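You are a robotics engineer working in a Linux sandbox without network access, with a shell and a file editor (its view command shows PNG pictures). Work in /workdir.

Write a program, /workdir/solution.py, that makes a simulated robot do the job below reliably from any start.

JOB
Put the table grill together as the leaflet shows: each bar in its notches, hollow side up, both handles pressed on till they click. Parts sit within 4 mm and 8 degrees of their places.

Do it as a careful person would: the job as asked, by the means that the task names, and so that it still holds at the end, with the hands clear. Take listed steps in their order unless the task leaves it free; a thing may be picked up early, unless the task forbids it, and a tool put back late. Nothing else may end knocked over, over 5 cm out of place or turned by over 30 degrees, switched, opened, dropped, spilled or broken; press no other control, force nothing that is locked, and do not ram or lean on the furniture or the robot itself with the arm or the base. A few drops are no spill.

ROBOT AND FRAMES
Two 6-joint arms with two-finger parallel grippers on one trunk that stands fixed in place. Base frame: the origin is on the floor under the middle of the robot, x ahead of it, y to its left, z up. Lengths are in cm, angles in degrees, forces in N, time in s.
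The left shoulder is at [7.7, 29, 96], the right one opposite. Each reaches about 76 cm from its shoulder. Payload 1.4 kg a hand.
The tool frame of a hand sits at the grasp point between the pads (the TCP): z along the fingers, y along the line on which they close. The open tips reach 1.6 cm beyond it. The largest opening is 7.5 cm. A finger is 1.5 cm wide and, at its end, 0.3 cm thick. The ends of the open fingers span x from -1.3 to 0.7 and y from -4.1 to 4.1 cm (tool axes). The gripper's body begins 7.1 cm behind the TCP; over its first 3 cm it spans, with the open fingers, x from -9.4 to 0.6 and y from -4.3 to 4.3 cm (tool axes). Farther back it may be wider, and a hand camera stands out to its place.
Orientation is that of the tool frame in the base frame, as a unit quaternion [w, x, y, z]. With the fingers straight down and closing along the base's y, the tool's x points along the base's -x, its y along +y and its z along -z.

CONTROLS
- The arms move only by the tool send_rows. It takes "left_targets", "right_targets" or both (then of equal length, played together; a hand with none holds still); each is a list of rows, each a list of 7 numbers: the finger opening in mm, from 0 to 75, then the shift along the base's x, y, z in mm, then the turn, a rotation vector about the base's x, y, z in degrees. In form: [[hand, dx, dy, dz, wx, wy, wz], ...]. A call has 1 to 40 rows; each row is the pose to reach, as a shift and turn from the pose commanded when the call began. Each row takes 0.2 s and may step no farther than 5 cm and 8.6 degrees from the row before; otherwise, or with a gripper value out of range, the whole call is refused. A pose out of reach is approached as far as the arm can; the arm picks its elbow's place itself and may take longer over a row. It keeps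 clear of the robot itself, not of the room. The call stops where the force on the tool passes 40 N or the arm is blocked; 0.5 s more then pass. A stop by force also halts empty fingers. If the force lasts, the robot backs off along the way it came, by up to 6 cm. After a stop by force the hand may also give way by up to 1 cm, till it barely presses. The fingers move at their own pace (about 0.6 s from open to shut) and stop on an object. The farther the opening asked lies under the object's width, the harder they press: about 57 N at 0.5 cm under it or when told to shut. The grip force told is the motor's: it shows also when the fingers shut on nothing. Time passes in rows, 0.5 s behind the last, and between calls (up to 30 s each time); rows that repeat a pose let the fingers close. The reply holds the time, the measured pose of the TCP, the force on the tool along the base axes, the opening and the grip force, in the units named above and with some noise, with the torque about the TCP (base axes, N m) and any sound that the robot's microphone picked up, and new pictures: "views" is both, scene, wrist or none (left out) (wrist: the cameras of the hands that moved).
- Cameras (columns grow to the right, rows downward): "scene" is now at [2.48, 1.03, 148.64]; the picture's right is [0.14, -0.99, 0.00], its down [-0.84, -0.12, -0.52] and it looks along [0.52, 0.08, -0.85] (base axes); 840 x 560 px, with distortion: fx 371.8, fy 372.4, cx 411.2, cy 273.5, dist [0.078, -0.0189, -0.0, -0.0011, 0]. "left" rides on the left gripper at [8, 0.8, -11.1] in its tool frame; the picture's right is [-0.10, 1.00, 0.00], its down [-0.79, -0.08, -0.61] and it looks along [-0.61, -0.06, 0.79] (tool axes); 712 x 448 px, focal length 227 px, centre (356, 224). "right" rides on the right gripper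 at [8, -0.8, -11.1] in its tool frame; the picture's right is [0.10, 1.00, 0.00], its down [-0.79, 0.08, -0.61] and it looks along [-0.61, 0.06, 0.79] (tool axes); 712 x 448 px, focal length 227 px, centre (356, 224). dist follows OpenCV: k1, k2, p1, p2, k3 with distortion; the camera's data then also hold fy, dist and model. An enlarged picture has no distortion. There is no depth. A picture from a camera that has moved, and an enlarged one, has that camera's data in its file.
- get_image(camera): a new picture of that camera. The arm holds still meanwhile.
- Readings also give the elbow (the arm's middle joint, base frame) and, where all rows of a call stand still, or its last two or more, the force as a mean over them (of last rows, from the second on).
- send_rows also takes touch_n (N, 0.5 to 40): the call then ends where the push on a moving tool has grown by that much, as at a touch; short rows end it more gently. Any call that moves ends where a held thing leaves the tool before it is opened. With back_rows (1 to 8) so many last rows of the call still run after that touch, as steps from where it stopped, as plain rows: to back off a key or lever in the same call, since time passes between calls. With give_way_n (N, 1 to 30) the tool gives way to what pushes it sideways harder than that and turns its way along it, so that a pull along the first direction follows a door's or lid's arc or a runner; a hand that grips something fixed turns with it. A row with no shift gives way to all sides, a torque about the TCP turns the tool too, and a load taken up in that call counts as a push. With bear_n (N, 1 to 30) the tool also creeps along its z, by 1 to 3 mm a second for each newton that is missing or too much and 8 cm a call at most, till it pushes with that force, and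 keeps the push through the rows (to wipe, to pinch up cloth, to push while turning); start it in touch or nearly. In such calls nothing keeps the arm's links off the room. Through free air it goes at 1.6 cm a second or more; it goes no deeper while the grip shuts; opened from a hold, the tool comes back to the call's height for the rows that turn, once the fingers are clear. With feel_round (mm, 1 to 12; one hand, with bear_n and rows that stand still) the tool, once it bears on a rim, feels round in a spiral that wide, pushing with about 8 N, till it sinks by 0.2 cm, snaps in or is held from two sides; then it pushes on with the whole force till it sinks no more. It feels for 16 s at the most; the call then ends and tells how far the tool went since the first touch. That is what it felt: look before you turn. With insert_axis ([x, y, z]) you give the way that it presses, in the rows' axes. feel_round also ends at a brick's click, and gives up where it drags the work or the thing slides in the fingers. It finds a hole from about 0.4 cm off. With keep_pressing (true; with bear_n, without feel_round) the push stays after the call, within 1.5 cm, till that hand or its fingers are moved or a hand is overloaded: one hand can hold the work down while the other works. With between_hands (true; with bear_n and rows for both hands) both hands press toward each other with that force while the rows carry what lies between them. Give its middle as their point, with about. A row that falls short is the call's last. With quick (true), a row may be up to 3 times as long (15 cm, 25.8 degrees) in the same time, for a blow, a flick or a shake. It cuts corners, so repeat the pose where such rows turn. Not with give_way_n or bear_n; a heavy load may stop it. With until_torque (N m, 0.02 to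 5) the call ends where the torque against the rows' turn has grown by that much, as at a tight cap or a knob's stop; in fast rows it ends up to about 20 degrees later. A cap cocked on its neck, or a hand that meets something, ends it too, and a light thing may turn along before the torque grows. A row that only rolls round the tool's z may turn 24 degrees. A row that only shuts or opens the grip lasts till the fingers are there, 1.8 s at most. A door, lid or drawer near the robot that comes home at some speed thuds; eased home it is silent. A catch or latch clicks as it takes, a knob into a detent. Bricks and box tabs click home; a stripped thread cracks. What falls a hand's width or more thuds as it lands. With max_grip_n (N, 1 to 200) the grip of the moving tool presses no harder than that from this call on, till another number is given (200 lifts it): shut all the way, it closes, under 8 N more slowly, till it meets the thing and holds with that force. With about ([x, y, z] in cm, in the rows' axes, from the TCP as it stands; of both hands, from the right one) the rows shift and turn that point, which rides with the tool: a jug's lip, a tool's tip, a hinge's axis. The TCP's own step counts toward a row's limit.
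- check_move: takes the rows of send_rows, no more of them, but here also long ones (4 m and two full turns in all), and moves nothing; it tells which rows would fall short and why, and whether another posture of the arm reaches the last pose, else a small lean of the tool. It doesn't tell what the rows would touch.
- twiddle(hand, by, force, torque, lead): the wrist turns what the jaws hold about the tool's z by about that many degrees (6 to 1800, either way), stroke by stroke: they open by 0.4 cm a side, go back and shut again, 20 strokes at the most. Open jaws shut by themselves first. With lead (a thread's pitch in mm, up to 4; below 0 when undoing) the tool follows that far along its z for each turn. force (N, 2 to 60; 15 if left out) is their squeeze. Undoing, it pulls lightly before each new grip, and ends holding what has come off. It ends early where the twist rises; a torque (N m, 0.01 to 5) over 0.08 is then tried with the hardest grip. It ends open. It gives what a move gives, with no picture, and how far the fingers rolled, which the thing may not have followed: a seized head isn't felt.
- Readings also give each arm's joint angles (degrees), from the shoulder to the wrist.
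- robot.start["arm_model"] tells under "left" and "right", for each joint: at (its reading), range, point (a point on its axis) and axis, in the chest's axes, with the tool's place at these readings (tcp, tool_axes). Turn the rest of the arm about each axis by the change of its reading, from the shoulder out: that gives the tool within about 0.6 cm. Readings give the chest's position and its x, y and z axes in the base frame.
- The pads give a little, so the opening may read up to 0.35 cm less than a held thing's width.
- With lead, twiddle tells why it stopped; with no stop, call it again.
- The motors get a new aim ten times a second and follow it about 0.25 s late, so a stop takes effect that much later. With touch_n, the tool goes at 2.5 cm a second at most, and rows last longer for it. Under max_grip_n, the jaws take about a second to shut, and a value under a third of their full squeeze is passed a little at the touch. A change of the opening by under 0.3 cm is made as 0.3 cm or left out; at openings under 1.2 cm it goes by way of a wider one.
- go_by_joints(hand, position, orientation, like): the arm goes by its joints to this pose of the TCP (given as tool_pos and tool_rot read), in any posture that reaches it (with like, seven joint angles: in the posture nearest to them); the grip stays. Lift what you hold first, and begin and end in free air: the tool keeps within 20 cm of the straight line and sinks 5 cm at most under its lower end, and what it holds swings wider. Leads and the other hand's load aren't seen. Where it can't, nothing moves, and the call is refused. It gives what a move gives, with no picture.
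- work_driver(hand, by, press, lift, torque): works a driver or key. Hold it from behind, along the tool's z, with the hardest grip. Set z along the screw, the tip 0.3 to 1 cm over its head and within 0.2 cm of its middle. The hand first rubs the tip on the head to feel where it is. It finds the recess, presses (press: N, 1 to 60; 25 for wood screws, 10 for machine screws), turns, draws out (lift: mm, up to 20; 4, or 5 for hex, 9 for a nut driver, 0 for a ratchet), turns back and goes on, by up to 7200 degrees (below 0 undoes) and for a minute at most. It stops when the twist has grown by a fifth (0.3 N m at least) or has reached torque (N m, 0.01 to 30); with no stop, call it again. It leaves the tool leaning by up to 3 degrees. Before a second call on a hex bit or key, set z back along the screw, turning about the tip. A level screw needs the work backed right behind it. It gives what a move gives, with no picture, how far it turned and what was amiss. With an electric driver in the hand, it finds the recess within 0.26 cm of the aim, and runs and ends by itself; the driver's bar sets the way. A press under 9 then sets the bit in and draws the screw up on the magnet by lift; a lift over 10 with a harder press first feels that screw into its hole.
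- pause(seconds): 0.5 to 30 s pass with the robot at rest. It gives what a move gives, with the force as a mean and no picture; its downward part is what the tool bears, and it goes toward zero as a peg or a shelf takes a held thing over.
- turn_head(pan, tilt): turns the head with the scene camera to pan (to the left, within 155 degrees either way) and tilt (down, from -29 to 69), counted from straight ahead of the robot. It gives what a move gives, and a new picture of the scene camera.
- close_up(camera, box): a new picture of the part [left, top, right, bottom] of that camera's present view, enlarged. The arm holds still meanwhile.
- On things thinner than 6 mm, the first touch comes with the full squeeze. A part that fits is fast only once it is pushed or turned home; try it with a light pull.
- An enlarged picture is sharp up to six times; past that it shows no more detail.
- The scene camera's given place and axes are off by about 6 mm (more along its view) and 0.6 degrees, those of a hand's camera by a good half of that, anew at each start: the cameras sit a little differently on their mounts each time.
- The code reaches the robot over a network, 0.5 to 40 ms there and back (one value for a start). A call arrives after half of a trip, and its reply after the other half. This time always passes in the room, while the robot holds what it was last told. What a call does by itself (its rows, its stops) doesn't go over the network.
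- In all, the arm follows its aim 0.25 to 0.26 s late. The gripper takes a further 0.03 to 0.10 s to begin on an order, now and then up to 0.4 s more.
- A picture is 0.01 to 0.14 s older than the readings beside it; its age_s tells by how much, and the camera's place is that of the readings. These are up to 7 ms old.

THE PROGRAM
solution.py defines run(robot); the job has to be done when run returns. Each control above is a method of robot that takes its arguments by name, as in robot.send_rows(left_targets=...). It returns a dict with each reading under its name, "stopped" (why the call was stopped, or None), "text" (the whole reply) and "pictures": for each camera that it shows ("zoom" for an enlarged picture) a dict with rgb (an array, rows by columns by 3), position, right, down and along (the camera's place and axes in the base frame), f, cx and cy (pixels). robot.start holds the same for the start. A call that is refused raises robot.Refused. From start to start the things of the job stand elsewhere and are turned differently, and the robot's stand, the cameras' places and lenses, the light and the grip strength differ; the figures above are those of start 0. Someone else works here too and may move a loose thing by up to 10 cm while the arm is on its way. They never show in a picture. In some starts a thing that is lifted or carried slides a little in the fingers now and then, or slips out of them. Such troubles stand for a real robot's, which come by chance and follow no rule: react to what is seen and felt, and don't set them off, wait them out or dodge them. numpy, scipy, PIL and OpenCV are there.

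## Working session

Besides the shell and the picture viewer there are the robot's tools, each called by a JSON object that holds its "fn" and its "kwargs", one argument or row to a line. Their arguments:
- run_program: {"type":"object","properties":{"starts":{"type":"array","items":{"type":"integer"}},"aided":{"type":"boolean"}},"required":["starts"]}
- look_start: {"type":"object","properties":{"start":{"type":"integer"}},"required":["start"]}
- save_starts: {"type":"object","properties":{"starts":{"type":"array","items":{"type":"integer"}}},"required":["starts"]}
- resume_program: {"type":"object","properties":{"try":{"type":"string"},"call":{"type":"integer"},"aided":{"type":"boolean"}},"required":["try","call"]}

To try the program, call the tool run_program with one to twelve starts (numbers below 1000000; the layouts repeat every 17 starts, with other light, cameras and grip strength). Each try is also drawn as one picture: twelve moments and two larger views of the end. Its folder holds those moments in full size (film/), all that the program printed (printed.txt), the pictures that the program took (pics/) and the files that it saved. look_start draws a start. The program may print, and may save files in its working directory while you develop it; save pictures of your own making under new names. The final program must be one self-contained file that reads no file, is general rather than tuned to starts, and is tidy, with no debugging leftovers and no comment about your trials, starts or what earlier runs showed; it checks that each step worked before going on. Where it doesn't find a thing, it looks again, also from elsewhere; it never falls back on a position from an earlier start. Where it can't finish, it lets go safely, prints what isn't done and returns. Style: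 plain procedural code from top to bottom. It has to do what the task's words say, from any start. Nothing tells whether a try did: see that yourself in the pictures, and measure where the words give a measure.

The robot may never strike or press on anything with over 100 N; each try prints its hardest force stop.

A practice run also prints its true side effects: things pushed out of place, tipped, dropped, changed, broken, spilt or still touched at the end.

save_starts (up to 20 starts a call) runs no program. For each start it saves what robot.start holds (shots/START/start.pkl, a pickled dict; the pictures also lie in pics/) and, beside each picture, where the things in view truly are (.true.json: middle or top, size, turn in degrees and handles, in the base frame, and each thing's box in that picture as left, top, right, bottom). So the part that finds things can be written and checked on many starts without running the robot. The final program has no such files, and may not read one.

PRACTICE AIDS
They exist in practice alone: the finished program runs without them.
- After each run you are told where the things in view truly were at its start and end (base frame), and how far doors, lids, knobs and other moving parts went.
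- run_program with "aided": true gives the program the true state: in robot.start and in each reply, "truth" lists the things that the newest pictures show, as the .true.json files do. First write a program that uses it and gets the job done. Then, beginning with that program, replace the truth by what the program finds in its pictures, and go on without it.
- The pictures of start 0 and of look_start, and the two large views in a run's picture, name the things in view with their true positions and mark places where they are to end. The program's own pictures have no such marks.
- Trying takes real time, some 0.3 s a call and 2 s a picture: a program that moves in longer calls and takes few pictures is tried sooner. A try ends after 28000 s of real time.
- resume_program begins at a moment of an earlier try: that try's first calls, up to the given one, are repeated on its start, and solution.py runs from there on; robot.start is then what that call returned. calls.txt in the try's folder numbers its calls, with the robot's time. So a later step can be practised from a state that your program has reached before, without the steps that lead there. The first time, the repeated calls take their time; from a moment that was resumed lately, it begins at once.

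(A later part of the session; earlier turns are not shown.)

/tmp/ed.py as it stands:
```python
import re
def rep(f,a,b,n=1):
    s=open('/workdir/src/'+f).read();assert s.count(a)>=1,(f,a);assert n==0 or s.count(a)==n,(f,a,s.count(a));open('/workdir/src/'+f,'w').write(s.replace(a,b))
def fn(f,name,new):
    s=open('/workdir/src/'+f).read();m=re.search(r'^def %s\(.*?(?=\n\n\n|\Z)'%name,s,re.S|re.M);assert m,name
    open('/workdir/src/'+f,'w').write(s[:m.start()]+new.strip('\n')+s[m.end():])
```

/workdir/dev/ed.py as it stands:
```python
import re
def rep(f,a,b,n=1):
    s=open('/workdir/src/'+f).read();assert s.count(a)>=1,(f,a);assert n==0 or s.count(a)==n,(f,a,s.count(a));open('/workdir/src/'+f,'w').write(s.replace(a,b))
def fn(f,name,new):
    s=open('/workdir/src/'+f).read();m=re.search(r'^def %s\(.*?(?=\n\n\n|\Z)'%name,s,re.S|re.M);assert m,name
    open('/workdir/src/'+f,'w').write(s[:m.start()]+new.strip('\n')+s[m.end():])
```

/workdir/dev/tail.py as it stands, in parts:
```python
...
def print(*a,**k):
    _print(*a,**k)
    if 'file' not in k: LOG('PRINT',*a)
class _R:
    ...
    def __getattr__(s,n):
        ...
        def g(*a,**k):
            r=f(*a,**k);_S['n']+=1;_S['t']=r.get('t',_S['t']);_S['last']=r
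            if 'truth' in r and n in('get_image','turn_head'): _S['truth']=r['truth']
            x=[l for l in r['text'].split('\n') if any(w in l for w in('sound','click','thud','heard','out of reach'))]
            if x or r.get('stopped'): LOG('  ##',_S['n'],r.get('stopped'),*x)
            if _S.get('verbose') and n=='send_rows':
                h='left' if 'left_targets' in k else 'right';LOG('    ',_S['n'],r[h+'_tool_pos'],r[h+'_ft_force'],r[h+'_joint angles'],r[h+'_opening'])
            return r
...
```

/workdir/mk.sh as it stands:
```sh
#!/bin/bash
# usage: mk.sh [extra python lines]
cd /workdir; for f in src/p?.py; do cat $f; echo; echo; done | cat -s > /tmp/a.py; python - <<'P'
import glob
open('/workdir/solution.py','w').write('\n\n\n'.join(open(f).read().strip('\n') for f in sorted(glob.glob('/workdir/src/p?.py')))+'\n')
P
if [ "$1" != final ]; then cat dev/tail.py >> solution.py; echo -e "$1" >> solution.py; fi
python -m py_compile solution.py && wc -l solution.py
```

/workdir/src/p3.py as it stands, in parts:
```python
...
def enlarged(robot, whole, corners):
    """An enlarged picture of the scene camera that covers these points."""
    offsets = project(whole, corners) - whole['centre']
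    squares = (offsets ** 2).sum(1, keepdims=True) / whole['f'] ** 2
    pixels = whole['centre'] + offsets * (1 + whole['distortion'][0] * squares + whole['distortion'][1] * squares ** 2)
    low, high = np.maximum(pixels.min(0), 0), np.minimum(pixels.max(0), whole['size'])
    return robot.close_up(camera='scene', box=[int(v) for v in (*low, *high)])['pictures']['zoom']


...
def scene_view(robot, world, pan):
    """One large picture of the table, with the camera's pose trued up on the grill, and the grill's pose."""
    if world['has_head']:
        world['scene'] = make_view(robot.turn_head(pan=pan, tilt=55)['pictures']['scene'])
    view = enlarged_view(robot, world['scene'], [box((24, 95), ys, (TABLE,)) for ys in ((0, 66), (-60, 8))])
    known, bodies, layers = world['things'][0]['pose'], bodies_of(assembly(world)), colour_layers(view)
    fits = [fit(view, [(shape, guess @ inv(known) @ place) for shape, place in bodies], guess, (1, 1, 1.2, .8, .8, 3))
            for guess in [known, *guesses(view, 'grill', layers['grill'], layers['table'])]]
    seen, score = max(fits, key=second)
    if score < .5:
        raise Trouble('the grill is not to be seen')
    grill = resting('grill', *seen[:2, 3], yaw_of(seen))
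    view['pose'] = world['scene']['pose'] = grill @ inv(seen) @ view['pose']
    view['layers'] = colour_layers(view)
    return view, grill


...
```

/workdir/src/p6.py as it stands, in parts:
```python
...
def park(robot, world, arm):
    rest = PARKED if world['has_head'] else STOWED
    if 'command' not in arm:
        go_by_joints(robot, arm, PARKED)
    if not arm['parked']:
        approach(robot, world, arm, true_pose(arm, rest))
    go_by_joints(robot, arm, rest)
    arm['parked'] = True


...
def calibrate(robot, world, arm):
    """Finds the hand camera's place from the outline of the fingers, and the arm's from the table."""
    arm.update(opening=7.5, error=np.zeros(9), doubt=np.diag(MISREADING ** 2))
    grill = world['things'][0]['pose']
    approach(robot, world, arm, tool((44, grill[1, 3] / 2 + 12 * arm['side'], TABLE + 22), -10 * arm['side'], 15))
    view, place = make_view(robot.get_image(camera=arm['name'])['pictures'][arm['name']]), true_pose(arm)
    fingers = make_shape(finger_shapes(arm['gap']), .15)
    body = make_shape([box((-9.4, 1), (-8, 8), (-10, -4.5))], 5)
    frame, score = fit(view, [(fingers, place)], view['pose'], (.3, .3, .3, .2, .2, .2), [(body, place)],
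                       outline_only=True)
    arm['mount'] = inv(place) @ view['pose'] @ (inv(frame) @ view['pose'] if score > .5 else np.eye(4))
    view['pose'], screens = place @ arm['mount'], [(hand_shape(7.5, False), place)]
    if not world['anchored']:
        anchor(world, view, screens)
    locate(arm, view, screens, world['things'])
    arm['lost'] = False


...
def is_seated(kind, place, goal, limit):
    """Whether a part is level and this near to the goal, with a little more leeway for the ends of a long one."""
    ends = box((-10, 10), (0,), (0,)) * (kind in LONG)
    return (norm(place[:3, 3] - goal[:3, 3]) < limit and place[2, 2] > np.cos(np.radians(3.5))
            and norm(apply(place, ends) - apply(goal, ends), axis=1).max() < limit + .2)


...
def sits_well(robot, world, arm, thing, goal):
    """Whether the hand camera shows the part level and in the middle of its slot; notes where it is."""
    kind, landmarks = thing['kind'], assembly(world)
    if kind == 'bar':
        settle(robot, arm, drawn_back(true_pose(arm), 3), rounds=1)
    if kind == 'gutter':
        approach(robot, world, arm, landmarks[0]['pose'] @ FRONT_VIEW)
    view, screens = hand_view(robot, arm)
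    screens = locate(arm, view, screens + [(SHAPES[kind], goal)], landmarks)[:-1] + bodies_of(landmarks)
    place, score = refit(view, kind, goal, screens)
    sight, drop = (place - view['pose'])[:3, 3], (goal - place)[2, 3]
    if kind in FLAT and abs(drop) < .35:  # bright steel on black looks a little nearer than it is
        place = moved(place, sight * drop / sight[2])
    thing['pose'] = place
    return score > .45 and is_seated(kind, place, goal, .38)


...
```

```bash
cd /workdir; grep -l "SITS False .* \(grate\|pan\) est" runs/0[2-4]*_start*/log.txt | while read f; do echo "== $f"; grep -E "SITS .*(grate|pan) est|PRINT|=== slot [012] |PLAN (grate|pan)|LOWER .* (grate|pan)" $f | cut -c1-150 | head -20; done | tail -100
```

```text
== runs/024_start31/log.txt
  18    4 === slot 0 pan call 5
  25    4 PLAN pan 1.5 left (68.6 44.2 75.9 y-3 t44 l0) (63.3 13.7 80.0 y0 t44 l0) 
 149   67   LOWER True pan [0. 0.] [ 0.1   0.01  0.16 -0.24  0.42  0.09]
 159   71   SITS True 45 pan est [-0.06  0.01  4.12] tilt 1 0.77 0.77 0.79
 185   82 === slot 1 grate call 51
 192   82 PLAN grate inf
 315  145 === slot 1 grate call 81
 321  145 PLAN grate inf
 420  193 === slot 1 grate call 106
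 427  193 PLAN grate inf
 497  231 === slot 1 grate call 123
 503  231 PLAN grate 4.0 right (70.9 -15.4 75.8 y-15 t48 l0) (57.3 6.9 86.7 y60 t48 l0) stopover
 614  286 === slot 1 grate call 151
 614  286 PLAN grate 0.6 left (56.9 8.1 86.7 y-30 t39 l0) (63.3 13.7 82.5 y0 t39 l0) 
 692  329   LOWER True grate [0. 0.] [-0.34  0.13  0.16 -0.08  0.93 -0.2 ]
 698  333   SITS False 177 grate est [-0.48  0.13  6.53] tilt 1 0.71 0.71 0.71
 698  333 PRINT the grate does not sit as it should
 717  344 === slot 1 grate call 183
 717  344 PLAN grate 0.5 left (62.8 14.1 82.8 y0 t40 l0) (63.3 14.0 82.5 y0 t39 l0) 
 773  380   LOWER True grate [0. 0.] [-0.25  0.01  0.08 -0.19  1.27 -0.59]
== runs/032_start46/log.txt
  15    4 === slot 0 pan call 5
  77   46 PLAN pan 0.4 left (61.7 33.5 76.1 y-3 t38 l0) (59.0 4.3 80.0 y-3 t38 l0) 
 162   85   LOWER True pan [0. 0.] [-0.06 -0.    0.12  0.32  0.61 -0.23]
 170   90   SITS True 44 pan est [-0.19  0.01  4.11] tilt 1 0.72 0.73 0.75
 197  102 === slot 1 grate call 51
 203  102 PLAN grate 4.4 right (69.0 -30.5 76.3 y10 t45 l0) (59.0 4.3 82.5 y-3 t45 l0) 
 289  149   LOWER True grate [0. 0.] [-0.44 -0.18  0.06 -0.84  2.16 -0.53]
 298  153   SITS False 80 grate est [-0.3  -0.15  6.52] tilt 0 0.78 0.78 0.78
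 298  153 PRINT the grate does not sit as it should
 331  167 === slot 1 grate call 88
 331  167 PLAN grate 0.7 left (58.7 4.3 82.7 y-4 t42 l0) (59.1 4.4 82.5 y-3 t42 l0) 
 411  204   LOWER True grate [0. 0.] [-0.11  0.12  0.24 -0.16  0.67 -0.08]
 420  208   SITS True 109 grate est [-0.12  0.1   6.52] tilt 0 0.74 0.74 0.74
 445  221 === slot 2 cup call 116
1304  720 PRINT the bar does not go down into its place
1575  839 PRINT the left hand cannot be lined up
== runs/034_start74/log.txt
  24    3 === slot 0 pan call 5
  75   47 PLAN pan 1.5 left (61.9 27.3 76.1 y-1 t44 l0) (58.8 -0.6 80.0 y-3 t44 l0) 
 146   91   LOWER True pan [0. 0.] [-0.12  0.09  0.29 -0.29  1.31 -0.1 ]
 155   95   SITS False 46 pan est [-0.36  0.1   4.06] tilt 1 0.80 0.80 0.81
 155   95 PRINT the pan does not sit as it should
 194  109 === slot 0 pan call 54
 194  109 PLAN pan 1.5 right (58.5 -0.7 80.1 y-3 t45 l0) (58.9 -0.8 80.0 y-3 t44 l0) 
 218  129 PRINT the pan is no longer where it was
 242  143 === slot 0 pan call 69
 242  143 PLAN pan 1.5 left (58.4 -0.2 80.2 y-4 t45 l0) (58.7 -0.3 80.0 y-3 t44 l0) 
 264  161 PRINT the pan is no longer where it was
 295  175 === slot 0 pan call 83
 295  175 PLAN pan 1.5 right (58.4 -0.4 80.2 y-4 t45 l0) (58.8 -0.6 80.0 y-3 t44 l0) 
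 317  193 PRINT the pan is no longer where it was
 346  207 === slot 0 pan call 97
 346  207 PLAN pan 1.4 right (58.5 -0.7 80.1 y-3 t45 l0) (58.9 -0.8 80.0 y-3 t44 l0) 
 371  228 PRINT the pan is no longer where it was
 402  242 === slot 0 pan call 112
 402  242 PLAN pan 1.6 left (58.4 -0.1 80.1 y-3 t45 l0) (58.8 -0.3 80.0 y-3 t44 l0) 
 423  261 PRINT the pan is no longer where it was
== runs/036_start80/log.txt
  18    4 === slot 0 pan call 5
  75   48 PLAN pan 0.3 left (60.9 34.0 76.0 y-4 t38 l0) (58.0 4.8 80.0 y-4 t38 l0) 
 157   89   LOWER True pan [0. 0.] [ 0.07 -0.05  0.21  0.84  0.24 -0.14]
 167   94   SITS True 45 pan est [ 0.08 -0.11  3.9 ] tilt 1 0.72 0.73 0.75
 196  106 === slot 1 grate call 52
 204  106 PLAN grate 5.6 right (68.0 -30.1 76.3 y10 t45 l0) (58.1 4.8 82.5 y-4 t45 l0) 
 300  160   LOWER True grate [0. 0.] [ 0.09  0.21  0.15 -0.29  1.63  0.22]
 309  164   SITS False 84 grate est [0.28 0.31 6.33] tilt 1 0.72 0.72 0.72
 309  164 PRINT the grate does not sit as it should
 336  178 === slot 1 grate call 92
 336  178 PLAN grate 0.7 left (58.2 5.0 82.6 y-3 t43 l0) (58.1 4.7 82.5 y-4 t42 l0) 
 442  230   LOWER True grate [0. 0.] [-0.04  0.05  0.29 -0.09  0.17 -0.12]
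 450  235   SITS True 123 grate est [ 0.15 -0.02  6.33] tilt 0 0.71 0.70 0.71
 479  247 === slot 2 cup call 130
 742  384 PRINT the gutter does not sit as it should
1688  890 PRINT the right arm stopped in row 20 (right hand): the arm was blocked; the commanded pose is now the measured one
```

```bash
cd /workdir; grep -h "SITS False .* \(grate\|pan\) est" -l runs/03[5-9]*_start*/log.txt runs/04*/log.txt | while read f; do echo "== $f"; grep -E "SITS .*(grate|pan) est|PRINT|=== slot [012] " $f | cut -c1-130 | head -12; done; echo; sed -n '/SITS False 46 pan/,/no longer/p' runs/034_start74/log.txt | cut -c1-170 | head -30; echo; echo LOWER stats; grep -h "LOWER True grate" runs/03[3-9]*/log.txt runs/04*/log.txt | python -c "
import sys,re,numpy as np
r=np.array([np.array(re.findall(r'\[([^\]]*)\]',l)[1].split(),float) for l in sys.stdin]);print(len(r),r.mean(0).round(2),r.std(0).round(2))"
```

```text
== runs/036_start80/log.txt
  18    4 === slot 0 pan call 5
 167   94   SITS True 45 pan est [ 0.08 -0.11  3.9 ] tilt 1 0.72 0.73 0.75
 196  106 === slot 1 grate call 52
 309  164   SITS False 84 grate est [0.28 0.31 6.33] tilt 1 0.72 0.72 0.72
 309  164 PRINT the grate does not sit as it should
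 336  178 === slot 1 grate call 92
 450  235   SITS True 123 grate est [ 0.15 -0.02  6.33] tilt 0 0.71 0.70 0.71
 479  247 === slot 2 cup call 130
 742  384 PRINT the gutter does not sit as it should
1688  890 PRINT the right arm stopped in row 20 (right hand): the arm was blocked; the commanded pose is now the measured one

 155   95   SITS False 46 pan est [-0.36  0.1   4.06] tilt 1 0.80 0.80 0.81
 155   95 PRINT the pan does not sit as it should
 166  106    travel (19.2 60.4 101.3 y65 t15 l-1) [ 0.02  0.2   0.09  0.17 -0.17  0.29] q [-65.  10.  85.  70.  90.  -0.] L13.8:2.0
 178  109   v054 fit grill 1 0.77 1491 [ 0.09 -0.25 -0.96 -0.18  0.44  0.03]
 179  109   v054 fit grill 1 0.77 1489 [ 0.76  0.15 -0.96 -0.19  0.44  1.83]
 179  109   v054 fit grill 1 0.31 1379 [ 0.12 -0.13 -0.84 -0.4  -1.38 -0.36]
 179  109   v054 fit pan 1 0.82 268 [ 0.01  0.01 -0.01 -0.01 -0.17  0.26]
 180  109   v054 fit pan 1 0.82 265 [ 0.01  0.01 -0.    0.01 -0.2   0.26]
 180  109   v054 fit pan 1 0.82 286 [-0.18  0.01  0.25  0.88 -1.38  1.24]
 194  109 table gri(59,-1,-3) cup(59,-29,-1) han(41,-14,-38 r89) han(40,13,79 r89) bar(46,-21,173) gut(34,1,91) bar(45,19,-0) bar(45,24,1) bar(45,-25,-0) bar(41,-37,146) 
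 194  109 === slot 0 pan call 54
 194  109 PLAN pan 1.5 right (58.5 -0.7 80.1 y-3 t45 l0) (58.9 -0.8 80.0 y-3 t44 l0) 
 207  125    travel (56.5 -0.6 85.1 y-3 t45 l0) [-0.03 -0.1  -0.44 -0.22  0.39  0.07] q [ 35.  53.  62.  24. 115.  31.] L13.8:2.0
 210  125   v058 fit grill 13 0.73 1957 [-0.26  0.44  0.14  0.39 -0.29 -0.16]
 210  125    locate [ 0.25 -0.42 -0.21 -0.39  0.29  0.16] err [-0.43 -0.04  0.84  1.83  0.6  -1.55 -0.72 -0.3  -0.17]
 210  125   v058 fit pan 1 0.86 124 [ 0.17 -0.    0.02 -0.05 -0.08  0.29]
 211  125   v058 fit pan 1 0.85 128 [ 0.12  0.03  0.03 -0.04 -0.13  0.34]
 211  125   v058 fit pan 1 0.84 148 [-0.3   0.04  0.38 -0.32  2.12 -0.94]
 213  128     glide [ 1.88  0.19 -2.83] left [0.22 0.2  0.34] want [-1.03  6.34 -5.23 -1.78 -0.85 -1.03] short [ 0.07  0.1  -0.69  0.01  0.13  0.08]
 216  129     glide [0.25 0.19 0.17] left [0.05 0.04 0.03] want [ 0.    0.    0.   -0.83  0.    0.26] short [ 0.   -0.01  0.03 -0.21  0.    0.05]
 218  129   v061 fit grill 13 0.73 1788 [-0.03 -0.    0.03  0.01 -0.04 -0.1 ]
 218  129    locate [ 0.03  0.03 -0.04 -0.01  0.04  0.1 ] err [-0.43 -0.02  0.84  1.82  0.52 -1.62 -0.68 -0.3  -0.19]
 218  129   v061 fit pan 1 0.00 0 [0. 0. 0. 0. 0. 0.]
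 218  129   v061 fit pan 1 0.00 0 [0. 0. 0. 0. 0. 0.]
 218  129   v061 fit pan 1 0.00 0 [0. 0. 0. 0. 0. 0.]
 218  129 PRINT the pan is no longer where it was

LOWER stats
56 [-0.1  -0.    0.09 -0.04  0.53 -0.  ] [0.08 0.07 0.09 0.14 0.41 0.22]
```

```bash
cd /workdir; python - <<'P'
exec(open('/workdir/dev/ed.py').read())
rep('p6.py',"""    return score > .45 and is_seated(kind, place, goal, .38)
""","""    limit = .3 if kind == 'grate' else .38  # the grate has the most play in its place
    return score > .45 and is_seated(kind, place, goal, limit)
""")
P
./mk.sh final; diff solution.py runs/049_start97/solution.py; awk 'length>120' solution.py; rm -rf src_old11; cp -r src src_old11; df -h /workdir | tail -1
```

```text
1624 solution.py
1462,1463c1462
<     limit = .3 if kind == 'grate' else .38  # the grate has the most play in its place
<     return score > .45 and is_seated(kind, place, goal, limit)
---
>     return score > .45 and is_seated(kind, place, goal, .38)
/dev/vda        252G   28G   54G  35% /
```

{"fn": "run_program", "kwargs": {
  "starts": [101,102,103,104,105,106,107,108,109]
}}

```text
start 101: the program ran to its end; ended at 873 s after 436 calls; force stops 0; side effects: none; picture: runs/050_start101/film.png
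truly, at the start (base frame, cm): table grill middle [54.9, 9.3, 79.2], turned -89.0 degrees; ash pan middle [60.6, 43.4, 75.1], turned -97.0 degrees; coal grate middle [66.0, -24.9, 75.1], turned 34.0 degrees; grease cup middle [40.0, 16.4, 75.8], turned -66.0 degrees; grease gutter middle [31.5, 8.0, 74.8], turned -91.0 degrees; grill bar middle [44.4, 29.1, 75.0], turned -90.0 degrees; grill bar middle [39.3, 33.1, 75.0], turned -89.0 degrees; grill bar middle [42.2, 45.5, 75.0], turned -27.0 degrees; grill bar middle [41.5, -9.5, 75.0], turned -90.0 degrees; grill bar middle [39.9, -16.3, 75.0], turned -98.0 degrees; grill bar middle [40.4, -28.1, 75.0], turned 86.0 degrees; wooden handle middle [32.8, 39.8, 75.5], turned 178.0 degrees; wooden handle middle [39.3, -3.1, 75.5], turned 93.0 degrees; long mixer tube middle [40.0, -37.0, 77.7], turned -90.0 degrees; short mixer tube middle [38.0, -45.0, 76.5], turned -90.0 degrees; long mixer tube middle [47.0, -42.0, 77.7], turned -90.0 degrees
truly, at the end (base frame, cm): table grill middle [54.9, 9.3, 79.2], turned -89.0 degrees; ash pan middle [57.5, 9.3, 79.0], turned -89.0 degrees; coal grate middle [57.5, 9.3, 81.5], turned 91.0 degrees; grease cup middle [47.0, 9.2, 78.8], turned -94.0 degrees; grease gutter middle [47.8, 9.3, 82.0], turned -89.0 degrees; grill bar middle [57.1, 11.2, 84.1], turned -89.0 degrees; grill bar middle [57.0, 14.8, 84.1], turned -89.0 degrees; grill bar middle [57.0, 18.4, 84.1], turned -89.0 degrees; grill bar middle [57.2, 7.6, 84.1], turned -89.0 degrees; grill bar middle [57.3, 4.0, 84.1], turned -89.0 degrees; grill bar middle [57.3, 0.4, 84.1], turned 91.0 degrees; wooden handle middle [57.1, 23.7, 83.7], turned 132.0 degrees; wooden handle middle [57.6, -4.9, 83.7], turned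 -87.0 degrees; brass jet middle [38.0, -59.0, 75.1], turned -90.0 degrees; brass jet middle [38.0, -53.0, 75.1], turned -90.0 degrees; brass jet middle [38.0, -65.0, 75.1], turned -90.0 degrees

start 102: the program ran to its end; ended at 936 s after 461 calls; force stops 0; side effects: none; picture: runs/050_start102/film.png
truly, at the start (base frame, cm): table grill middle [55.8, 4.5, 79.2], turned -89.0 degrees; ash pan middle [64.8, 32.4, 75.1], turned -94.0 degrees; coal grate middle [67.1, -30.3, 75.1], turned 149.0 degrees; grease cup middle [39.5, -35.7, 75.8], turned -177.0 degrees; grease gutter middle [33.0, 4.3, 74.8], turned -88.0 degrees; grill bar middle [41.5, 24.5, 75.0], turned -90.0 degrees; grill bar middle [41.2, 29.9, 75.0], turned -95.0 degrees; grill bar middle [42.1, 41.7, 75.0], turned -127.0 degrees; grill bar middle [41.1, -15.0, 75.0], turned -89.0 degrees; grill bar middle [41.3, -22.3, 75.0], turned -78.0 degrees; grill bar middle [41.1, -2.6, 75.0], turned -9.0 degrees; wooden handle middle [32.5, 18.7, 75.5], turned -87.0 degrees; wooden handle middle [39.5, 12.1, 75.5], turned 17.0 degrees; long mixer tube middle [40.0, -42.0, 77.7], turned -90.0 degrees
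truly, at the end (base frame, cm): table grill middle [55.8, 4.5, 79.2], turned -89.0 degrees; ash pan middle [58.3, 4.5, 79.0], turned -89.0 degrees; coal grate middle [58.2, 4.6, 81.5], turned -89.0 degrees; grease cup middle [47.9, 4.3, 78.8], turned -104.0 degrees; grease gutter middle [48.8, 4.6, 82.0], turned -89.0 degrees; grill bar middle [58.0, 6.3, 84.1], turned -89.0 degrees; grill bar middle [58.0, 9.9, 84.1], turned -89.0 degrees; grill bar middle [57.9, 13.5, 84.1], turned -89.0 degrees; grill bar middle [58.1, -0.9, 84.1], turned -89.0 degrees; grill bar middle [58.1, -4.5, 84.1], turned -89.0 degrees; grill bar middle [58.1, 2.7, 84.1], turned 91.0 degrees; wooden handle middle [58.1, 18.8, 83.7], turned 127.0 degrees; wooden handle middle [58.4, -9.8, 83.7], turned -88.0 degrees; brass jet middle [38.0, -58.0, 75.1], turned -90.0 degrees; brass jet middle [38.0, -64.0, 75.1], turned -90.0 degrees; short mixer tube middle [38.0, -50.0, 76.5], turned -90.0 degrees
the bar is no longer where it was

start 103: the program ran to its end; ended at 767 s after 343 calls; force stops 0; side effects: none; picture: runs/050_start103/film.png
truly, at the start (base frame, cm): table grill middle [56.7, 10.3, 79.2], turned -88.0 degrees; ash pan middle [61.0, 40.4, 75.1], turned -85.0 degrees; coal grate middle [65.1, -22.0, 75.1], turned -68.0 degrees; grease cup middle [41.3, 2.7, 75.8], turned -82.0 degrees; grease gutter middle [34.6, 4.8, 74.8], turned -93.0 degrees; grill bar middle [42.5, 30.0, 75.0], turned -90.0 degrees; grill bar middle [43.2, 35.0, 75.0], turned -87.0 degrees; grill bar middle [42.4, 44.5, 75.0], turned 111.0 degrees; grill bar middle [42.2, -10.4, 75.0], turned -88.0 degrees; grill bar middle [40.2, -17.9, 75.0], turned -102.0 degrees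; grill bar middle [43.5, -30.9, 75.0], turned 93.0 degrees; wooden handle middle [38.4, 22.0, 75.5], turned -87.0 degrees; wooden handle middle [40.8, 13.8, 75.5], turned 120.0 degrees; long mixer tube middle [40.0, -37.0, 77.7], turned -90.0 degrees; short mixer tube middle [38.0, -45.0, 76.5], turned -90.0 degrees; long mixer tube middle [47.0, -42.0, 77.7], turned -90.0 degrees
truly, at the end (base frame, cm): table grill middle [56.7, 10.3, 79.2], turned -88.0 degrees; ash pan middle [59.1, 10.4, 79.0], turned -87.0 degrees; coal grate middle [59.1, 10.4, 81.5], turned -88.0 degrees; grease cup middle [48.8, 10.1, 78.8], turned 7.0 degrees; grease gutter middle [49.9, 10.0, 82.0], turned -88.0 degrees; grill bar middle [42.5, 30.0, 75.0], turned -90.0 degrees; grill bar middle [43.2, 35.0, 75.0], turned -87.0 degrees; grill bar middle [42.4, 44.5, 75.0], turned 111.0 degrees; grill bar middle [42.2, -10.4, 75.0], turned -88.0 degrees; grill bar middle [40.2, -17.9, 75.0], turned -102.0 degrees; grill bar middle [37.7, -34.0, 75.0], turned 91.0 degrees; wooden handle middle [38.4, 22.0, 75.5], turned -87.0 degrees; wooden handle middle [40.8, 13.8, 75.5], turned 120.0 degrees; brass jet middle [38.0, -59.0, 75.1], turned -90.0 degrees; brass jet middle [38.0, -53.0, 75.1], turned -90.0 degrees; brass jet middle [38.0, -65.0, 75.1], turned -90.0 degrees
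the bar is no longer where it was
the right arm fell short
the right arm fell short
the right arm fell short
the right arm fell short
the right arm fell short
the right arm fell short
not done: the bar of step 5 is not in its place
not done: the bar of step 6 is not in its place
not done: the bar of step 7 is not in its place
not done: the bar of step 8 is not in its place
not done: the bar of step 9 is not in its place
not done: the bar of step 10 is not in its place
not done: the handle of step 11 is not in its place
not done: the handle of step 12 is not in its place

start 104: the program ran to its end; ended at 1162 s after 592 calls; force stops 0; side effects: none; picture: runs/050_start104/film.png
truly, at the start (base frame, cm): table grill middle [63.4, 4.5, 79.2], turned -91.0 degrees; ash pan middle [66.0, 37.4, 75.1], turned -75.0 degrees; coal grate middle [77.0, -26.0, 75.1], turned 119.0 degrees; grease cup middle [45.5, -6.2, 75.8], turned -111.0 degrees; grease gutter middle [39.1, -0.1, 74.8], turned -87.0 degrees; grill bar middle [44.9, 24.9, 75.0], turned -96.0 degrees; grill bar middle [46.5, 29.5, 75.0], turned -90.0 degrees; grill bar middle [49.5, 42.1, 75.0], turned -25.0 degrees; grill bar middle [46.3, -14.6, 75.0], turned -90.0 degrees; grill bar middle [53.8, -23.0, 75.0], turned -77.0 degrees; grill bar middle [48.8, -35.3, 75.0], turned -90.0 degrees; wooden handle middle [38.6, 35.1, 75.5], turned -180.0 degrees; wooden handle middle [45.6, 2.9, 75.5], turned -57.0 degrees; short mixer tube middle [43.0, -50.0, 76.5], turned -90.0 degrees; long mixer tube middle [45.0, -42.0, 77.7], turned -90.0 degrees; brass jet middle [43.0, -58.0, 75.1], turned -90.0 degrees
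truly, at the end (base frame, cm): table grill middle [63.4, 4.5, 79.2], turned -91.0 degrees; ash pan middle [65.9, 4.4, 79.0], turned -90.0 degrees; coal grate middle [65.8, 4.5, 81.5], turned 90.0 degrees; grease cup middle [55.5, 4.7, 78.8], turned -83.0 degrees; grease gutter middle [56.5, 4.8, 82.0], turned -91.0 degrees; grill bar middle [65.7, 6.3, 84.1], turned -91.0 degrees; grill bar middle [65.7, 9.9, 84.1], turned -91.0 degrees; grill bar middle [65.8, 13.5, 84.1], turned -91.0 degrees; grill bar middle [65.6, 2.7, 84.1], turned -91.0 degrees; grill bar middle [65.5, -4.5, 84.1], turned -91.0 degrees; grill bar middle [65.8, -0.9, 84.1], turned -91.0 degrees; wooden handle middle [66.0, 18.8, 83.7], turned 131.0 degrees; wooden handle middle [65.7, -9.8, 83.7], turned -121.0 degrees; brass jet middle [43.0, -58.0, 75.1], turned -90.0 degrees; brass jet middle [43.0, -64.0, 75.1], turned -90.0 degrees; short mixer tube middle [43.0, -50.0, 76.5], turned -90.0 degrees
the bar does not sit as it should
the bar does not sit as it should

start 105: the program ran to its end; ended at 911 s after 464 calls; force stops 0; side effects: none; picture: runs/050_start105/film.png
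truly, at the start (base frame, cm): table grill middle [60.0, -5.0, 79.2], turned -90.0 degrees; ash pan middle [66.7, 25.1, 75.1], turned -91.0 degrees; coal grate middle [69.5, -39.3, 75.1], turned -124.0 degrees; grease cup middle [43.7, -15.5, 75.8], turned -47.0 degrees; grease gutter middle [37.7, -8.2, 74.8], turned -92.0 degrees; grill bar middle [48.4, 14.7, 75.0], turned -91.0 degrees; grill bar middle [46.0, 21.6, 75.0], turned -79.0 degrees; grill bar middle [48.2, 33.4, 75.0], turned -122.0 degrees; grill bar middle [44.3, -24.2, 75.0], turned -87.0 degrees; grill bar middle [44.2, -29.5, 75.0], turned -86.0 degrees; grill bar middle [45.8, -37.5, 75.0], turned -102.0 degrees; wooden handle middle [44.3, 8.2, 75.5], turned -150.0 degrees; wooden handle middle [43.6, -2.6, 75.5], turned 82.0 degrees; long mixer tube middle [45.0, -52.0, 77.7], turned -90.0 degrees
truly, at the end (base frame, cm): table grill middle [60.0, -5.0, 79.2], turned -90.0 degrees; ash pan middle [62.5, -5.0, 79.0], turned -90.0 degrees; coal grate middle [62.4, -5.1, 81.5], turned -89.0 degrees; grease cup middle [52.2, -5.1, 78.8], turned -105.0 degrees; grease gutter middle [53.2, -5.2, 82.0], turned -90.0 degrees; grill bar middle [62.3, -3.2, 84.1], turned -90.0 degrees; grill bar middle [62.3, 0.4, 84.1], turned -90.0 degrees; grill bar middle [62.3, 4.0, 84.1], turned -90.0 degrees; grill bar middle [62.4, -6.8, 84.1], turned -90.0 degrees; grill bar middle [62.3, -10.4, 84.1], turned -90.0 degrees; grill bar middle [62.3, -14.0, 84.1], turned -90.0 degrees; wooden handle middle [62.5, 9.3, 83.7], turned 132.0 degrees; wooden handle middle [62.5, -19.3, 83.7], turned -103.0 degrees; short mixer tube middle [43.0, -60.0, 76.5], turned -90.0 degrees; long mixer tube middle [45.0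, -52.0, 77.7], turned -90.0 degrees; brass jet middle [43.0, -68.0, 75.1], turned -90.0 degrees
the cup is no longer where it was

start 106: the program ran to its end; ended at 902 s after 460 calls; force stops 0; side effects: none; picture: runs/050_start106/film.png
truly, at the start (base frame, cm): table grill middle [60.1, 15.0, 79.2], turned -87.0 degrees; ash pan middle [66.2, 51.2, 75.1], turned -102.0 degrees; coal grate middle [74.0, -18.7, 75.1], turned -157.0 degrees; grease cup middle [44.8, 3.4, 75.8], turned 11.0 degrees; grease gutter middle [37.7, 11.1, 74.8], turned -82.0 degrees; grill bar middle [49.9, 35.2, 75.0], turned -93.0 degrees; grill bar middle [44.5, 42.5, 75.0], turned -84.0 degrees; grill bar middle [43.7, 49.0, 75.0], turned 84.0 degrees; grill bar middle [45.4, -5.1, 75.0], turned -95.0 degrees; grill bar middle [46.2, -10.5, 75.0], turned -97.0 degrees; grill bar middle [46.8, -22.1, 75.0], turned 125.0 degrees; wooden handle middle [41.2, 26.6, 75.5], turned 120.0 degrees; wooden handle middle [36.2, 34.4, 75.5], turned 80.0 degrees; short mixer tube middle [43.0, -40.0, 76.5], turned -90.0 degrees; long mixer tube middle [45.0, -32.0, 77.7], turned -90.0 degrees; brass jet middle [43.0, -48.0, 75.1], turned -90.0 degrees
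truly, at the end (base frame, cm): table grill middle [60.1, 15.0, 79.2], turned -87.0 degrees; ash pan middle [62.6, 15.1, 79.0], turned -87.0 degrees; coal grate middle [62.5, 15.1, 81.5], turned -87.0 degrees; grease cup middle [52.2, 14.5, 78.8], turned 40.0 degrees; grease gutter middle [53.2, 14.7, 82.0], turned -87.0 degrees; grill bar middle [62.3, 16.9, 84.1], turned -87.0 degrees; grill bar middle [62.1, 20.5, 84.1], turned -87.0 degrees; grill bar middle [61.9, 24.1, 84.1], turned 93.0 degrees; grill bar middle [62.5, 13.3, 84.1], turned -87.0 degrees; grill bar middle [62.7, 9.7, 84.1], turned -87.0 degrees; grill bar middle [63.1, 6.1, 84.1], turned 93.0 degrees; wooden handle middle [63.4, 0.8, 83.7], turned -154.0 degrees; wooden handle middle [61.8, 29.4, 83.7], turned 136.0 degrees; brass jet middle [43.0, -60.0, 75.1], turned -90.0 degrees; brass jet middle [43.0, -54.0, 75.1], turned -90.0 degrees; brass jet middle [43.0, -48.0, 75.1], turned -90.0 degrees
the grate is no longer where it was

start 107: the program ran to its end; ended at 1076 s after 542 calls; force stops 0; side effects: none; picture: runs/050_start107/film.png
truly, at the start (base frame, cm): table grill middle [61.5, -0.8, 79.2], turned -89.0 degrees; ash pan middle [65.7, 32.8, 75.1], turned 84.0 degrees; coal grate middle [77.8, -32.0, 75.1], turned -116.0 degrees; grease cup middle [45.7, -30.1, 75.8], turned -177.0 degrees; grease gutter middle [36.5, -1.2, 74.8], turned -89.0 degrees; grill bar middle [45.7, 20.6, 75.0], turned -92.0 degrees; grill bar middle [47.5, 25.8, 75.0], turned -94.0 degrees; grill bar middle [44.5, 32.9, 75.0], turned 101.0 degrees; grill bar middle [46.8, -20.2, 75.0], turned -90.0 degrees; grill bar middle [47.7, -24.1, 75.0], turned -88.0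 degrees; grill bar middle [56.7, -39.6, 75.0], turned -159.0 degrees; wooden handle middle [44.6, 4.2, 75.5], turned -19.0 degrees; wooden handle middle [45.5, -5.5, 75.5], turned -116.0 degrees; long mixer tube middle [45.0, -47.0, 77.7], turned -90.0 degrees; short mixer tube middle [43.0, -55.0, 76.5], turned -90.0 degrees; brass jet middle [43.0, -63.0, 75.1], turned -90.0 degrees
truly, at the end (base frame, cm): table grill middle [61.5, -0.8, 79.2], turned -89.0 degrees; ash pan middle [64.0, -0.7, 79.0], turned 90.0 degrees; coal grate middle [63.9, -0.8, 81.5], turned -89.0 degrees; grease cup middle [53.5, -1.0, 78.8], turned -106.0 degrees; grease gutter middle [54.5, -1.1, 82.0], turned -88.0 degrees; grill bar middle [63.7, 1.0, 84.1], turned -89.0 degrees; grill bar middle [63.7, 4.6, 84.1], turned -89.0 degrees; grill bar middle [63.6, 8.2, 84.1], turned 91.0 degrees; grill bar middle [63.8, -2.6, 84.1], turned -89.0 degrees; grill bar middle [63.8, -6.2, 84.1], turned -89.0 degrees; grill bar middle [63.9, -9.8, 84.1], turned -89.0 degrees; wooden handle middle [63.7, 13.5, 83.7], turned 98.0 degrees; wooden handle middle [64.1, -15.1, 83.7], turned -144.0 degrees; short mixer tube middle [43.0, -55.0, 76.5], turned -90.0 degrees; brass jet middle [43.0, -63.0, 75.1], turned -90.0 degrees; long mixer tube middle [45.0, -47.0, 77.7], turned -90.0 degrees
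the right hand camera does not show what it should
the right arm stopped in row 20 (right hand): the arm was blocked; the commanded pose is now the measured one
the right arm stopped in row 15 (right hand): the arm was blocked; the commanded pose is now the measured one

start 108: the program ran to its end; ended at 977 s after 499 calls; force stops 0; side effects: none; picture: runs/050_start108/film.png
truly, at the start (base frame, cm): table grill middle [58.3, 0.2, 79.2], turned -93.0 degrees; ash pan middle [63.7, 27.8, 75.1], turned -91.0 degrees; coal grate middle [78.3, -31.7, 75.1], turned 117.0 degrees; grease cup middle [60.5, -27.8, 75.8], turned 170.0 degrees; grease gutter middle [36.0, 1.9, 74.8], turned -89.0 degrees; grill bar middle [46.5, 19.5, 75.0], turned -90.0 degrees; grill bar middle [46.3, 24.5, 75.0], turned -89.0 degrees; grill bar middle [53.4, 40.8, 75.0], turned 80.0 degrees; grill bar middle [47.7, -19.9, 75.0], turned -96.0 degrees; grill bar middle [46.5, -24.5, 75.0], turned -90.0 degrees; grill bar middle [42.5, -36.6, 75.0], turned -124.0 degrees; wooden handle middle [42.5, -13.3, 75.5], turned 52.0 degrees; wooden handle middle [41.7, 13.5, 75.5], turned 169.0 degrees; long mixer tube middle [45.0, -47.0, 77.7], turned -90.0 degrees; short mixer tube middle [43.0, -55.0, 76.5], turned -90.0 degrees; brass jet middle [43.0, -63.0, 75.1], turned -90.0 degrees
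truly, at the end (base frame, cm): table grill middle [58.3, 0.2, 79.2], turned -93.0 degrees; ash pan middle [60.8, 0.1, 79.0], turned -93.0 degrees; coal grate middle [60.8, 0.0, 81.5], turned 87.0 degrees; grease cup middle [50.5, 0.5, 78.8], turned 171.0 degrees; grease gutter middle [51.6, 0.6, 82.0], turned -93.0 degrees; grill bar middle [60.7, 1.9, 84.1], turned -93.0 degrees; grill bar middle [60.9, 5.4, 84.1], turned -93.0 degrees; grill bar middle [61.0, 9.0, 84.1], turned 87.0 degrees; grill bar middle [60.5, -1.7, 84.1], turned -93.0 degrees; grill bar middle [60.4, -5.3, 84.1], turned -93.0 degrees; grill bar middle [60.2, -8.9, 84.1], turned -93.0 degrees; wooden handle middle [60.1, -14.2, 83.7], turned -95.0 degrees; wooden handle middle [61.5, 14.3, 83.7], turned 119.0 degrees; short mixer tube middle [43.0, -55.0, 76.5], turned -90.0 degrees; brass jet middle [43.0, -63.0, 75.1], turned -90.0 degrees; brass jet middle [43.0, -69.0, 75.1], turned -90.0 degrees

start 109: the program ran to its end; ended at 1012 s after 509 calls; force stops 0; side effects: none; picture: runs/050_start109/film.png
truly, at the start (base frame, cm): table grill middle [55.0, -5.0, 79.2], turned -90.0 degrees; ash pan middle [60.7, 23.8, 75.1], turned -90.0 degrees; coal grate middle [70.7, -40.5, 75.1], turned 163.0 degrees; grease cup middle [32.1, -21.3, 75.8], turned -99.0 degrees; grease gutter middle [34.0, -4.4, 74.8], turned -78.0 degrees; grill bar middle [39.5, 15.7, 75.0], turned -90.0 degrees; grill bar middle [39.6, 21.8, 75.0], turned -84.0 degrees; grill bar middle [37.2, 33.4, 75.0], turned -134.0 degrees; grill bar middle [47.3, -25.0, 75.0], turned -90.0 degrees; grill bar middle [47.2, -43.7, 75.0], turned 91.0 degrees; grill bar middle [42.6, -34.7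, 75.0], turned -100.0 degrees; wooden handle middle [35.1, 9.6, 75.5], turned -4.0 degrees; wooden handle middle [41.4, -3.3, 75.5], turned 176.0 degrees; long mixer tube middle [40.0, -52.0, 77.7], turned -90.0 degrees; long mixer tube middle [47.0, -57.0, 77.7], turned -90.0 degrees; short mixer tube middle [38.0, -60.0, 76.5], turned -90.0 degrees
truly, at the end (base frame, cm): table grill middle [55.0, -5.0, 79.2], turned -90.0 degrees; ash pan middle [57.5, -5.0, 79.0], turned -90.0 degrees; coal grate middle [57.4, -5.1, 81.5], turned 90.0 degrees; grease cup middle [47.1, -5.0, 78.8], turned -32.0 degrees; grease gutter middle [48.1, -5.2, 82.0], turned -90.0 degrees; grill bar middle [57.3, -3.2, 84.1], turned -90.0 degrees; grill bar middle [57.3, 0.4, 84.1], turned -90.0 degrees; grill bar middle [57.4, 4.0, 84.1], turned -90.0 degrees; grill bar middle [57.3, -6.8, 84.1], turned -90.0 degrees; grill bar middle [57.3, -14.0, 84.1], turned 90.0 degrees; grill bar middle [57.3, -10.4, 84.1], turned -90.0 degrees; wooden handle middle [57.5, 9.3, 83.7], turned 93.0 degrees; wooden handle middle [57.5, -19.3, 83.7], turned -118.0 degrees; short mixer tube middle [38.0, -60.0, 76.5], turned -90.0 degrees; long mixer tube middle [40.0, -52.0, 77.7], turned -90.0 degrees; brass jet middle [38.0, -68.0, 75.1], turned -90.0 degrees
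the cup is no longer where it was
the bar slipped out of the fingers
```

View /workdir/runs/050_start103/film.png

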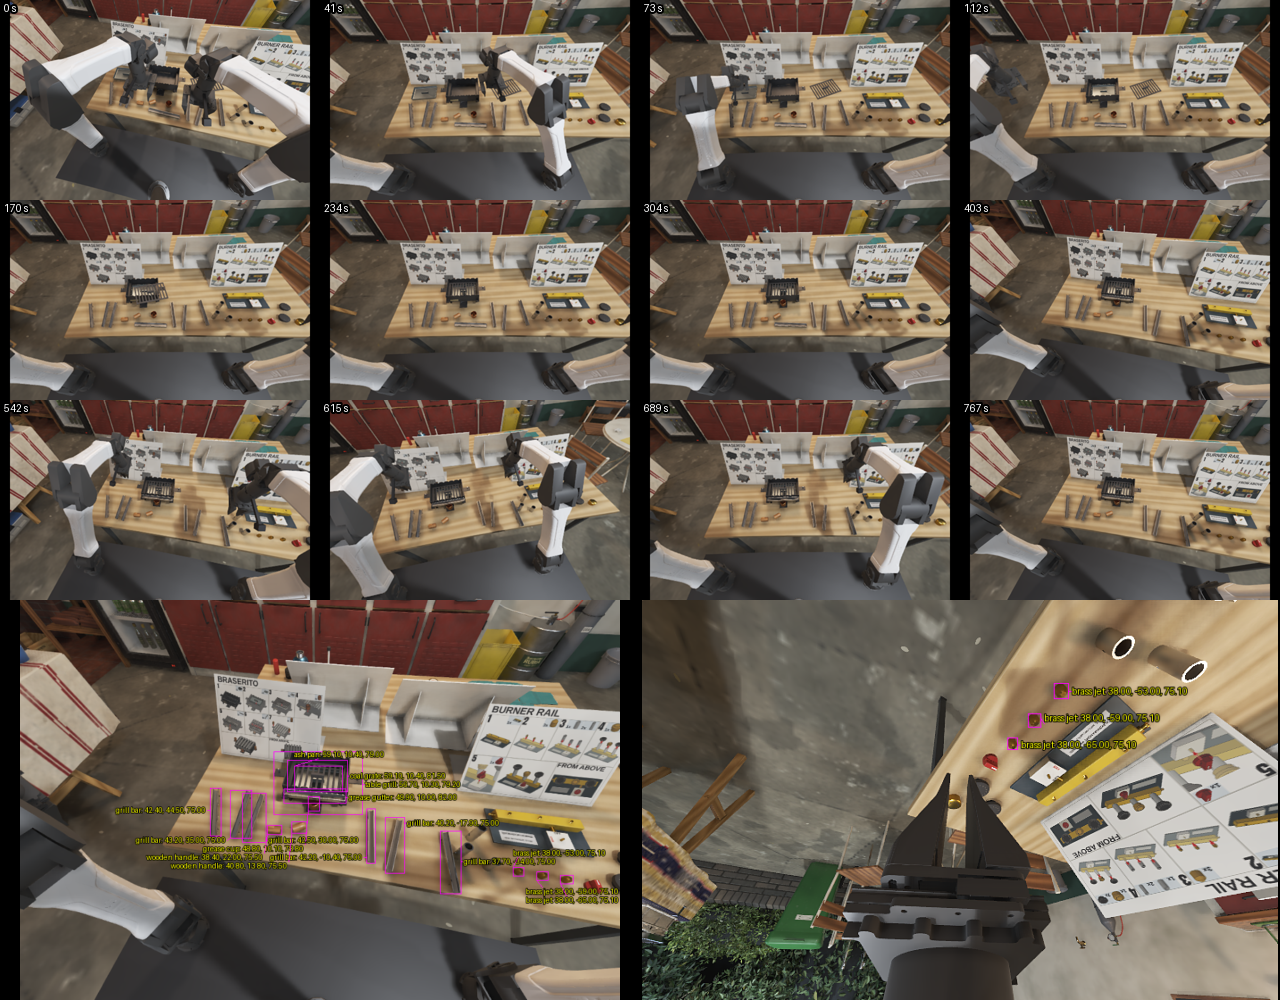

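```bash
cd /workdir; sed -n 160,345p runs/050_start103/calls.txt | cut -c1-60 | sed 's/ s / /; s/send_rows/S/; s/go_by_joints/J/; s/close_up/z/; s/get_image/IMG/; s/turn_head/HEAD/' | awk '{printf "%s | ", $0} NR%10==0{print ""}'; ls runs/050_start103/pics | grep -v json | tail -50 | tr '\n' ' '
```

```text
160 331.4 S | 161 332.8 S | 162 334.1 S | 163 336.1 S | 164 336.1 IMG | 165 341.6 S | 166 342.5 S | 167 342.6 IMG | 168 344.7 S | 169 346.4 S | 
170 346.4 IMG | 171 348.4 S | 172 349.8 S | 173 351.1 S | 174 352.5 S | 175 353.7 S | 176 355.8 S | 177 357.2 S | 178 359.6 S | 179 364.3 S | 
180 367.1 S | 181 367.1 IMG | 182 372.4 S | 183 377.0 S | 184 377.8 J | 185 378.5 J | 186 379.5 HEAD | 187 379.6 z | 188 379.7 z | 189 383.5 z | 
190 389.3 S | 191 392.3 S | 192 392.3 IMG | 193 393.7 J | 194 398.4 S | 195 401.3 S | 196 402.1 J | 197 403.3 HEAD | 198 403.3 z | 199 403.4 z | 
200 407.0 z | 201 412.9 S | 202 414.4 S | 203 415.2 J | 204 415.9 J | 205 420.6 S | 206 422.6 S | 207 423.3 J | 208 424.6 HEAD | 209 424.7 z | 
210 424.7 z | 211 429.3 z | 212 435.2 S | 213 436.8 S | 214 437.6 J | 215 438.3 J | 216 443.1 S | 217 445.0 S | 218 445.8 J | 219 446.9 HEAD | 
220 447.0 z | 221 447.1 z | 222 455.7 S | 223 458.3 S | 224 458.3 IMG | 225 464.0 S | 226 464.1 IMG | 227 470.2 S | 228 473.0 S | 229 473.0 IMG | 
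230 479.1 S | 231 479.1 IMG | 232 485.6 S | 233 488.4 S | 234 489.1 J | 235 493.9 S | 236 496.6 S | 237 497.4 J | 238 502.8 S | 239 504.5 S | 
240 505.3 J | 241 506.0 J | 242 510.7 S | 243 512.8 S | 244 513.6 J | 245 514.8 HEAD | 246 514.8 z | 247 514.9 z | 248 524.3 S | 249 526.9 S | 
250 526.9 IMG | 251 532.9 S | 252 532.9 IMG | 253 539.4 S | 254 542.1 S | 255 542.2 IMG | 256 548.1 S | 257 548.2 IMG | 258 554.5 S | 259 557.1 S | 
260 557.8 J | 261 562.5 S | 262 565.2 S | 263 566.0 J | 264 566.0 z | 265 571.9 S | 266 573.4 S | 267 574.2 J | 268 574.9 J | 269 579.6 S | 
270 581.6 S | 271 582.4 J | 272 583.7 HEAD | 273 583.7 z | 274 583.8 z | 275 592.4 S | 276 595.0 S | 277 595.0 IMG | 278 600.8 S | 279 600.8 IMG | 
280 606.9 S | 281 609.6 S | 282 609.7 IMG | 283 615.4 S | 284 615.5 IMG | 285 621.7 S | 286 624.5 S | 287 625.2 J | 288 629.9 S | 289 632.7 S | 
290 633.4 J | 291 633.5 z | 292 639.4 S | 293 640.9 S | 294 641.7 J | 295 642.5 J | 296 647.1 S | 297 649.1 S | 298 649.9 J | 299 651.0 HEAD | 
300 651.1 z | 301 651.1 z | 302 659.7 S | 303 662.4 S | 304 662.5 IMG | 305 668.0 S | 306 668.1 IMG | 307 674.2 S | 308 677.0 S | 309 677.0 IMG | 
310 682.8 S | 311 682.8 IMG | 312 689.0 S | 313 691.6 S | 314 692.3 J | 315 697.0 S | 316 699.8 S | 317 700.5 J | 318 705.8 S | 319 707.4 S | 
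320 708.1 J | 321 708.9 J | 322 713.5 S | 323 715.5 S | 324 716.3 J | 325 717.4 HEAD | 326 717.5 z | 327 717.6 z | 328 726.4 S | 329 728.9 S | 
330 729.0 IMG | 331 734.3 S | 332 734.3 IMG | 333 740.5 S | 334 743.3 S | 335 743.3 IMG | 336 748.9 S | 337 749.0 IMG | 338 755.1 S | 339 757.7 S | 
340 758.5 J | 341 763.2 S | 342 766.0 S | 343 766.7 J | 219_scene.png 220_zoom.png 221_zoom.png 222_zoom.png 225_right.png 231_scene.png 232_zoom.png 233_zoom.png 234_zoom.png 242_scene.png 243_zoom.png 244_zoom.png 245_zoom.png 253_scene.png 254_zoom.png 255_zoom.png 258_left.png 260_left.png 264_right.png 266_right.png 281_scene.png 282_zoom.png 283_zoom.png 286_left.png 288_left.png 292_right.png 294_right.png 301_zoom.png 310_scene.png 311_zoom.png 312_zoom.png 315_left.png 317_left.png 320_right.png 323_right.png 330_zoom.png 339_scene.png 340_zoom.png 341_zoom.png 344_left.png 346_left.png 349_right.png 351_right.png 366_scene.png 367_zoom.png 368_zoom.png 371_left.png 373_left.png 376_right.png 378_right.png 
```

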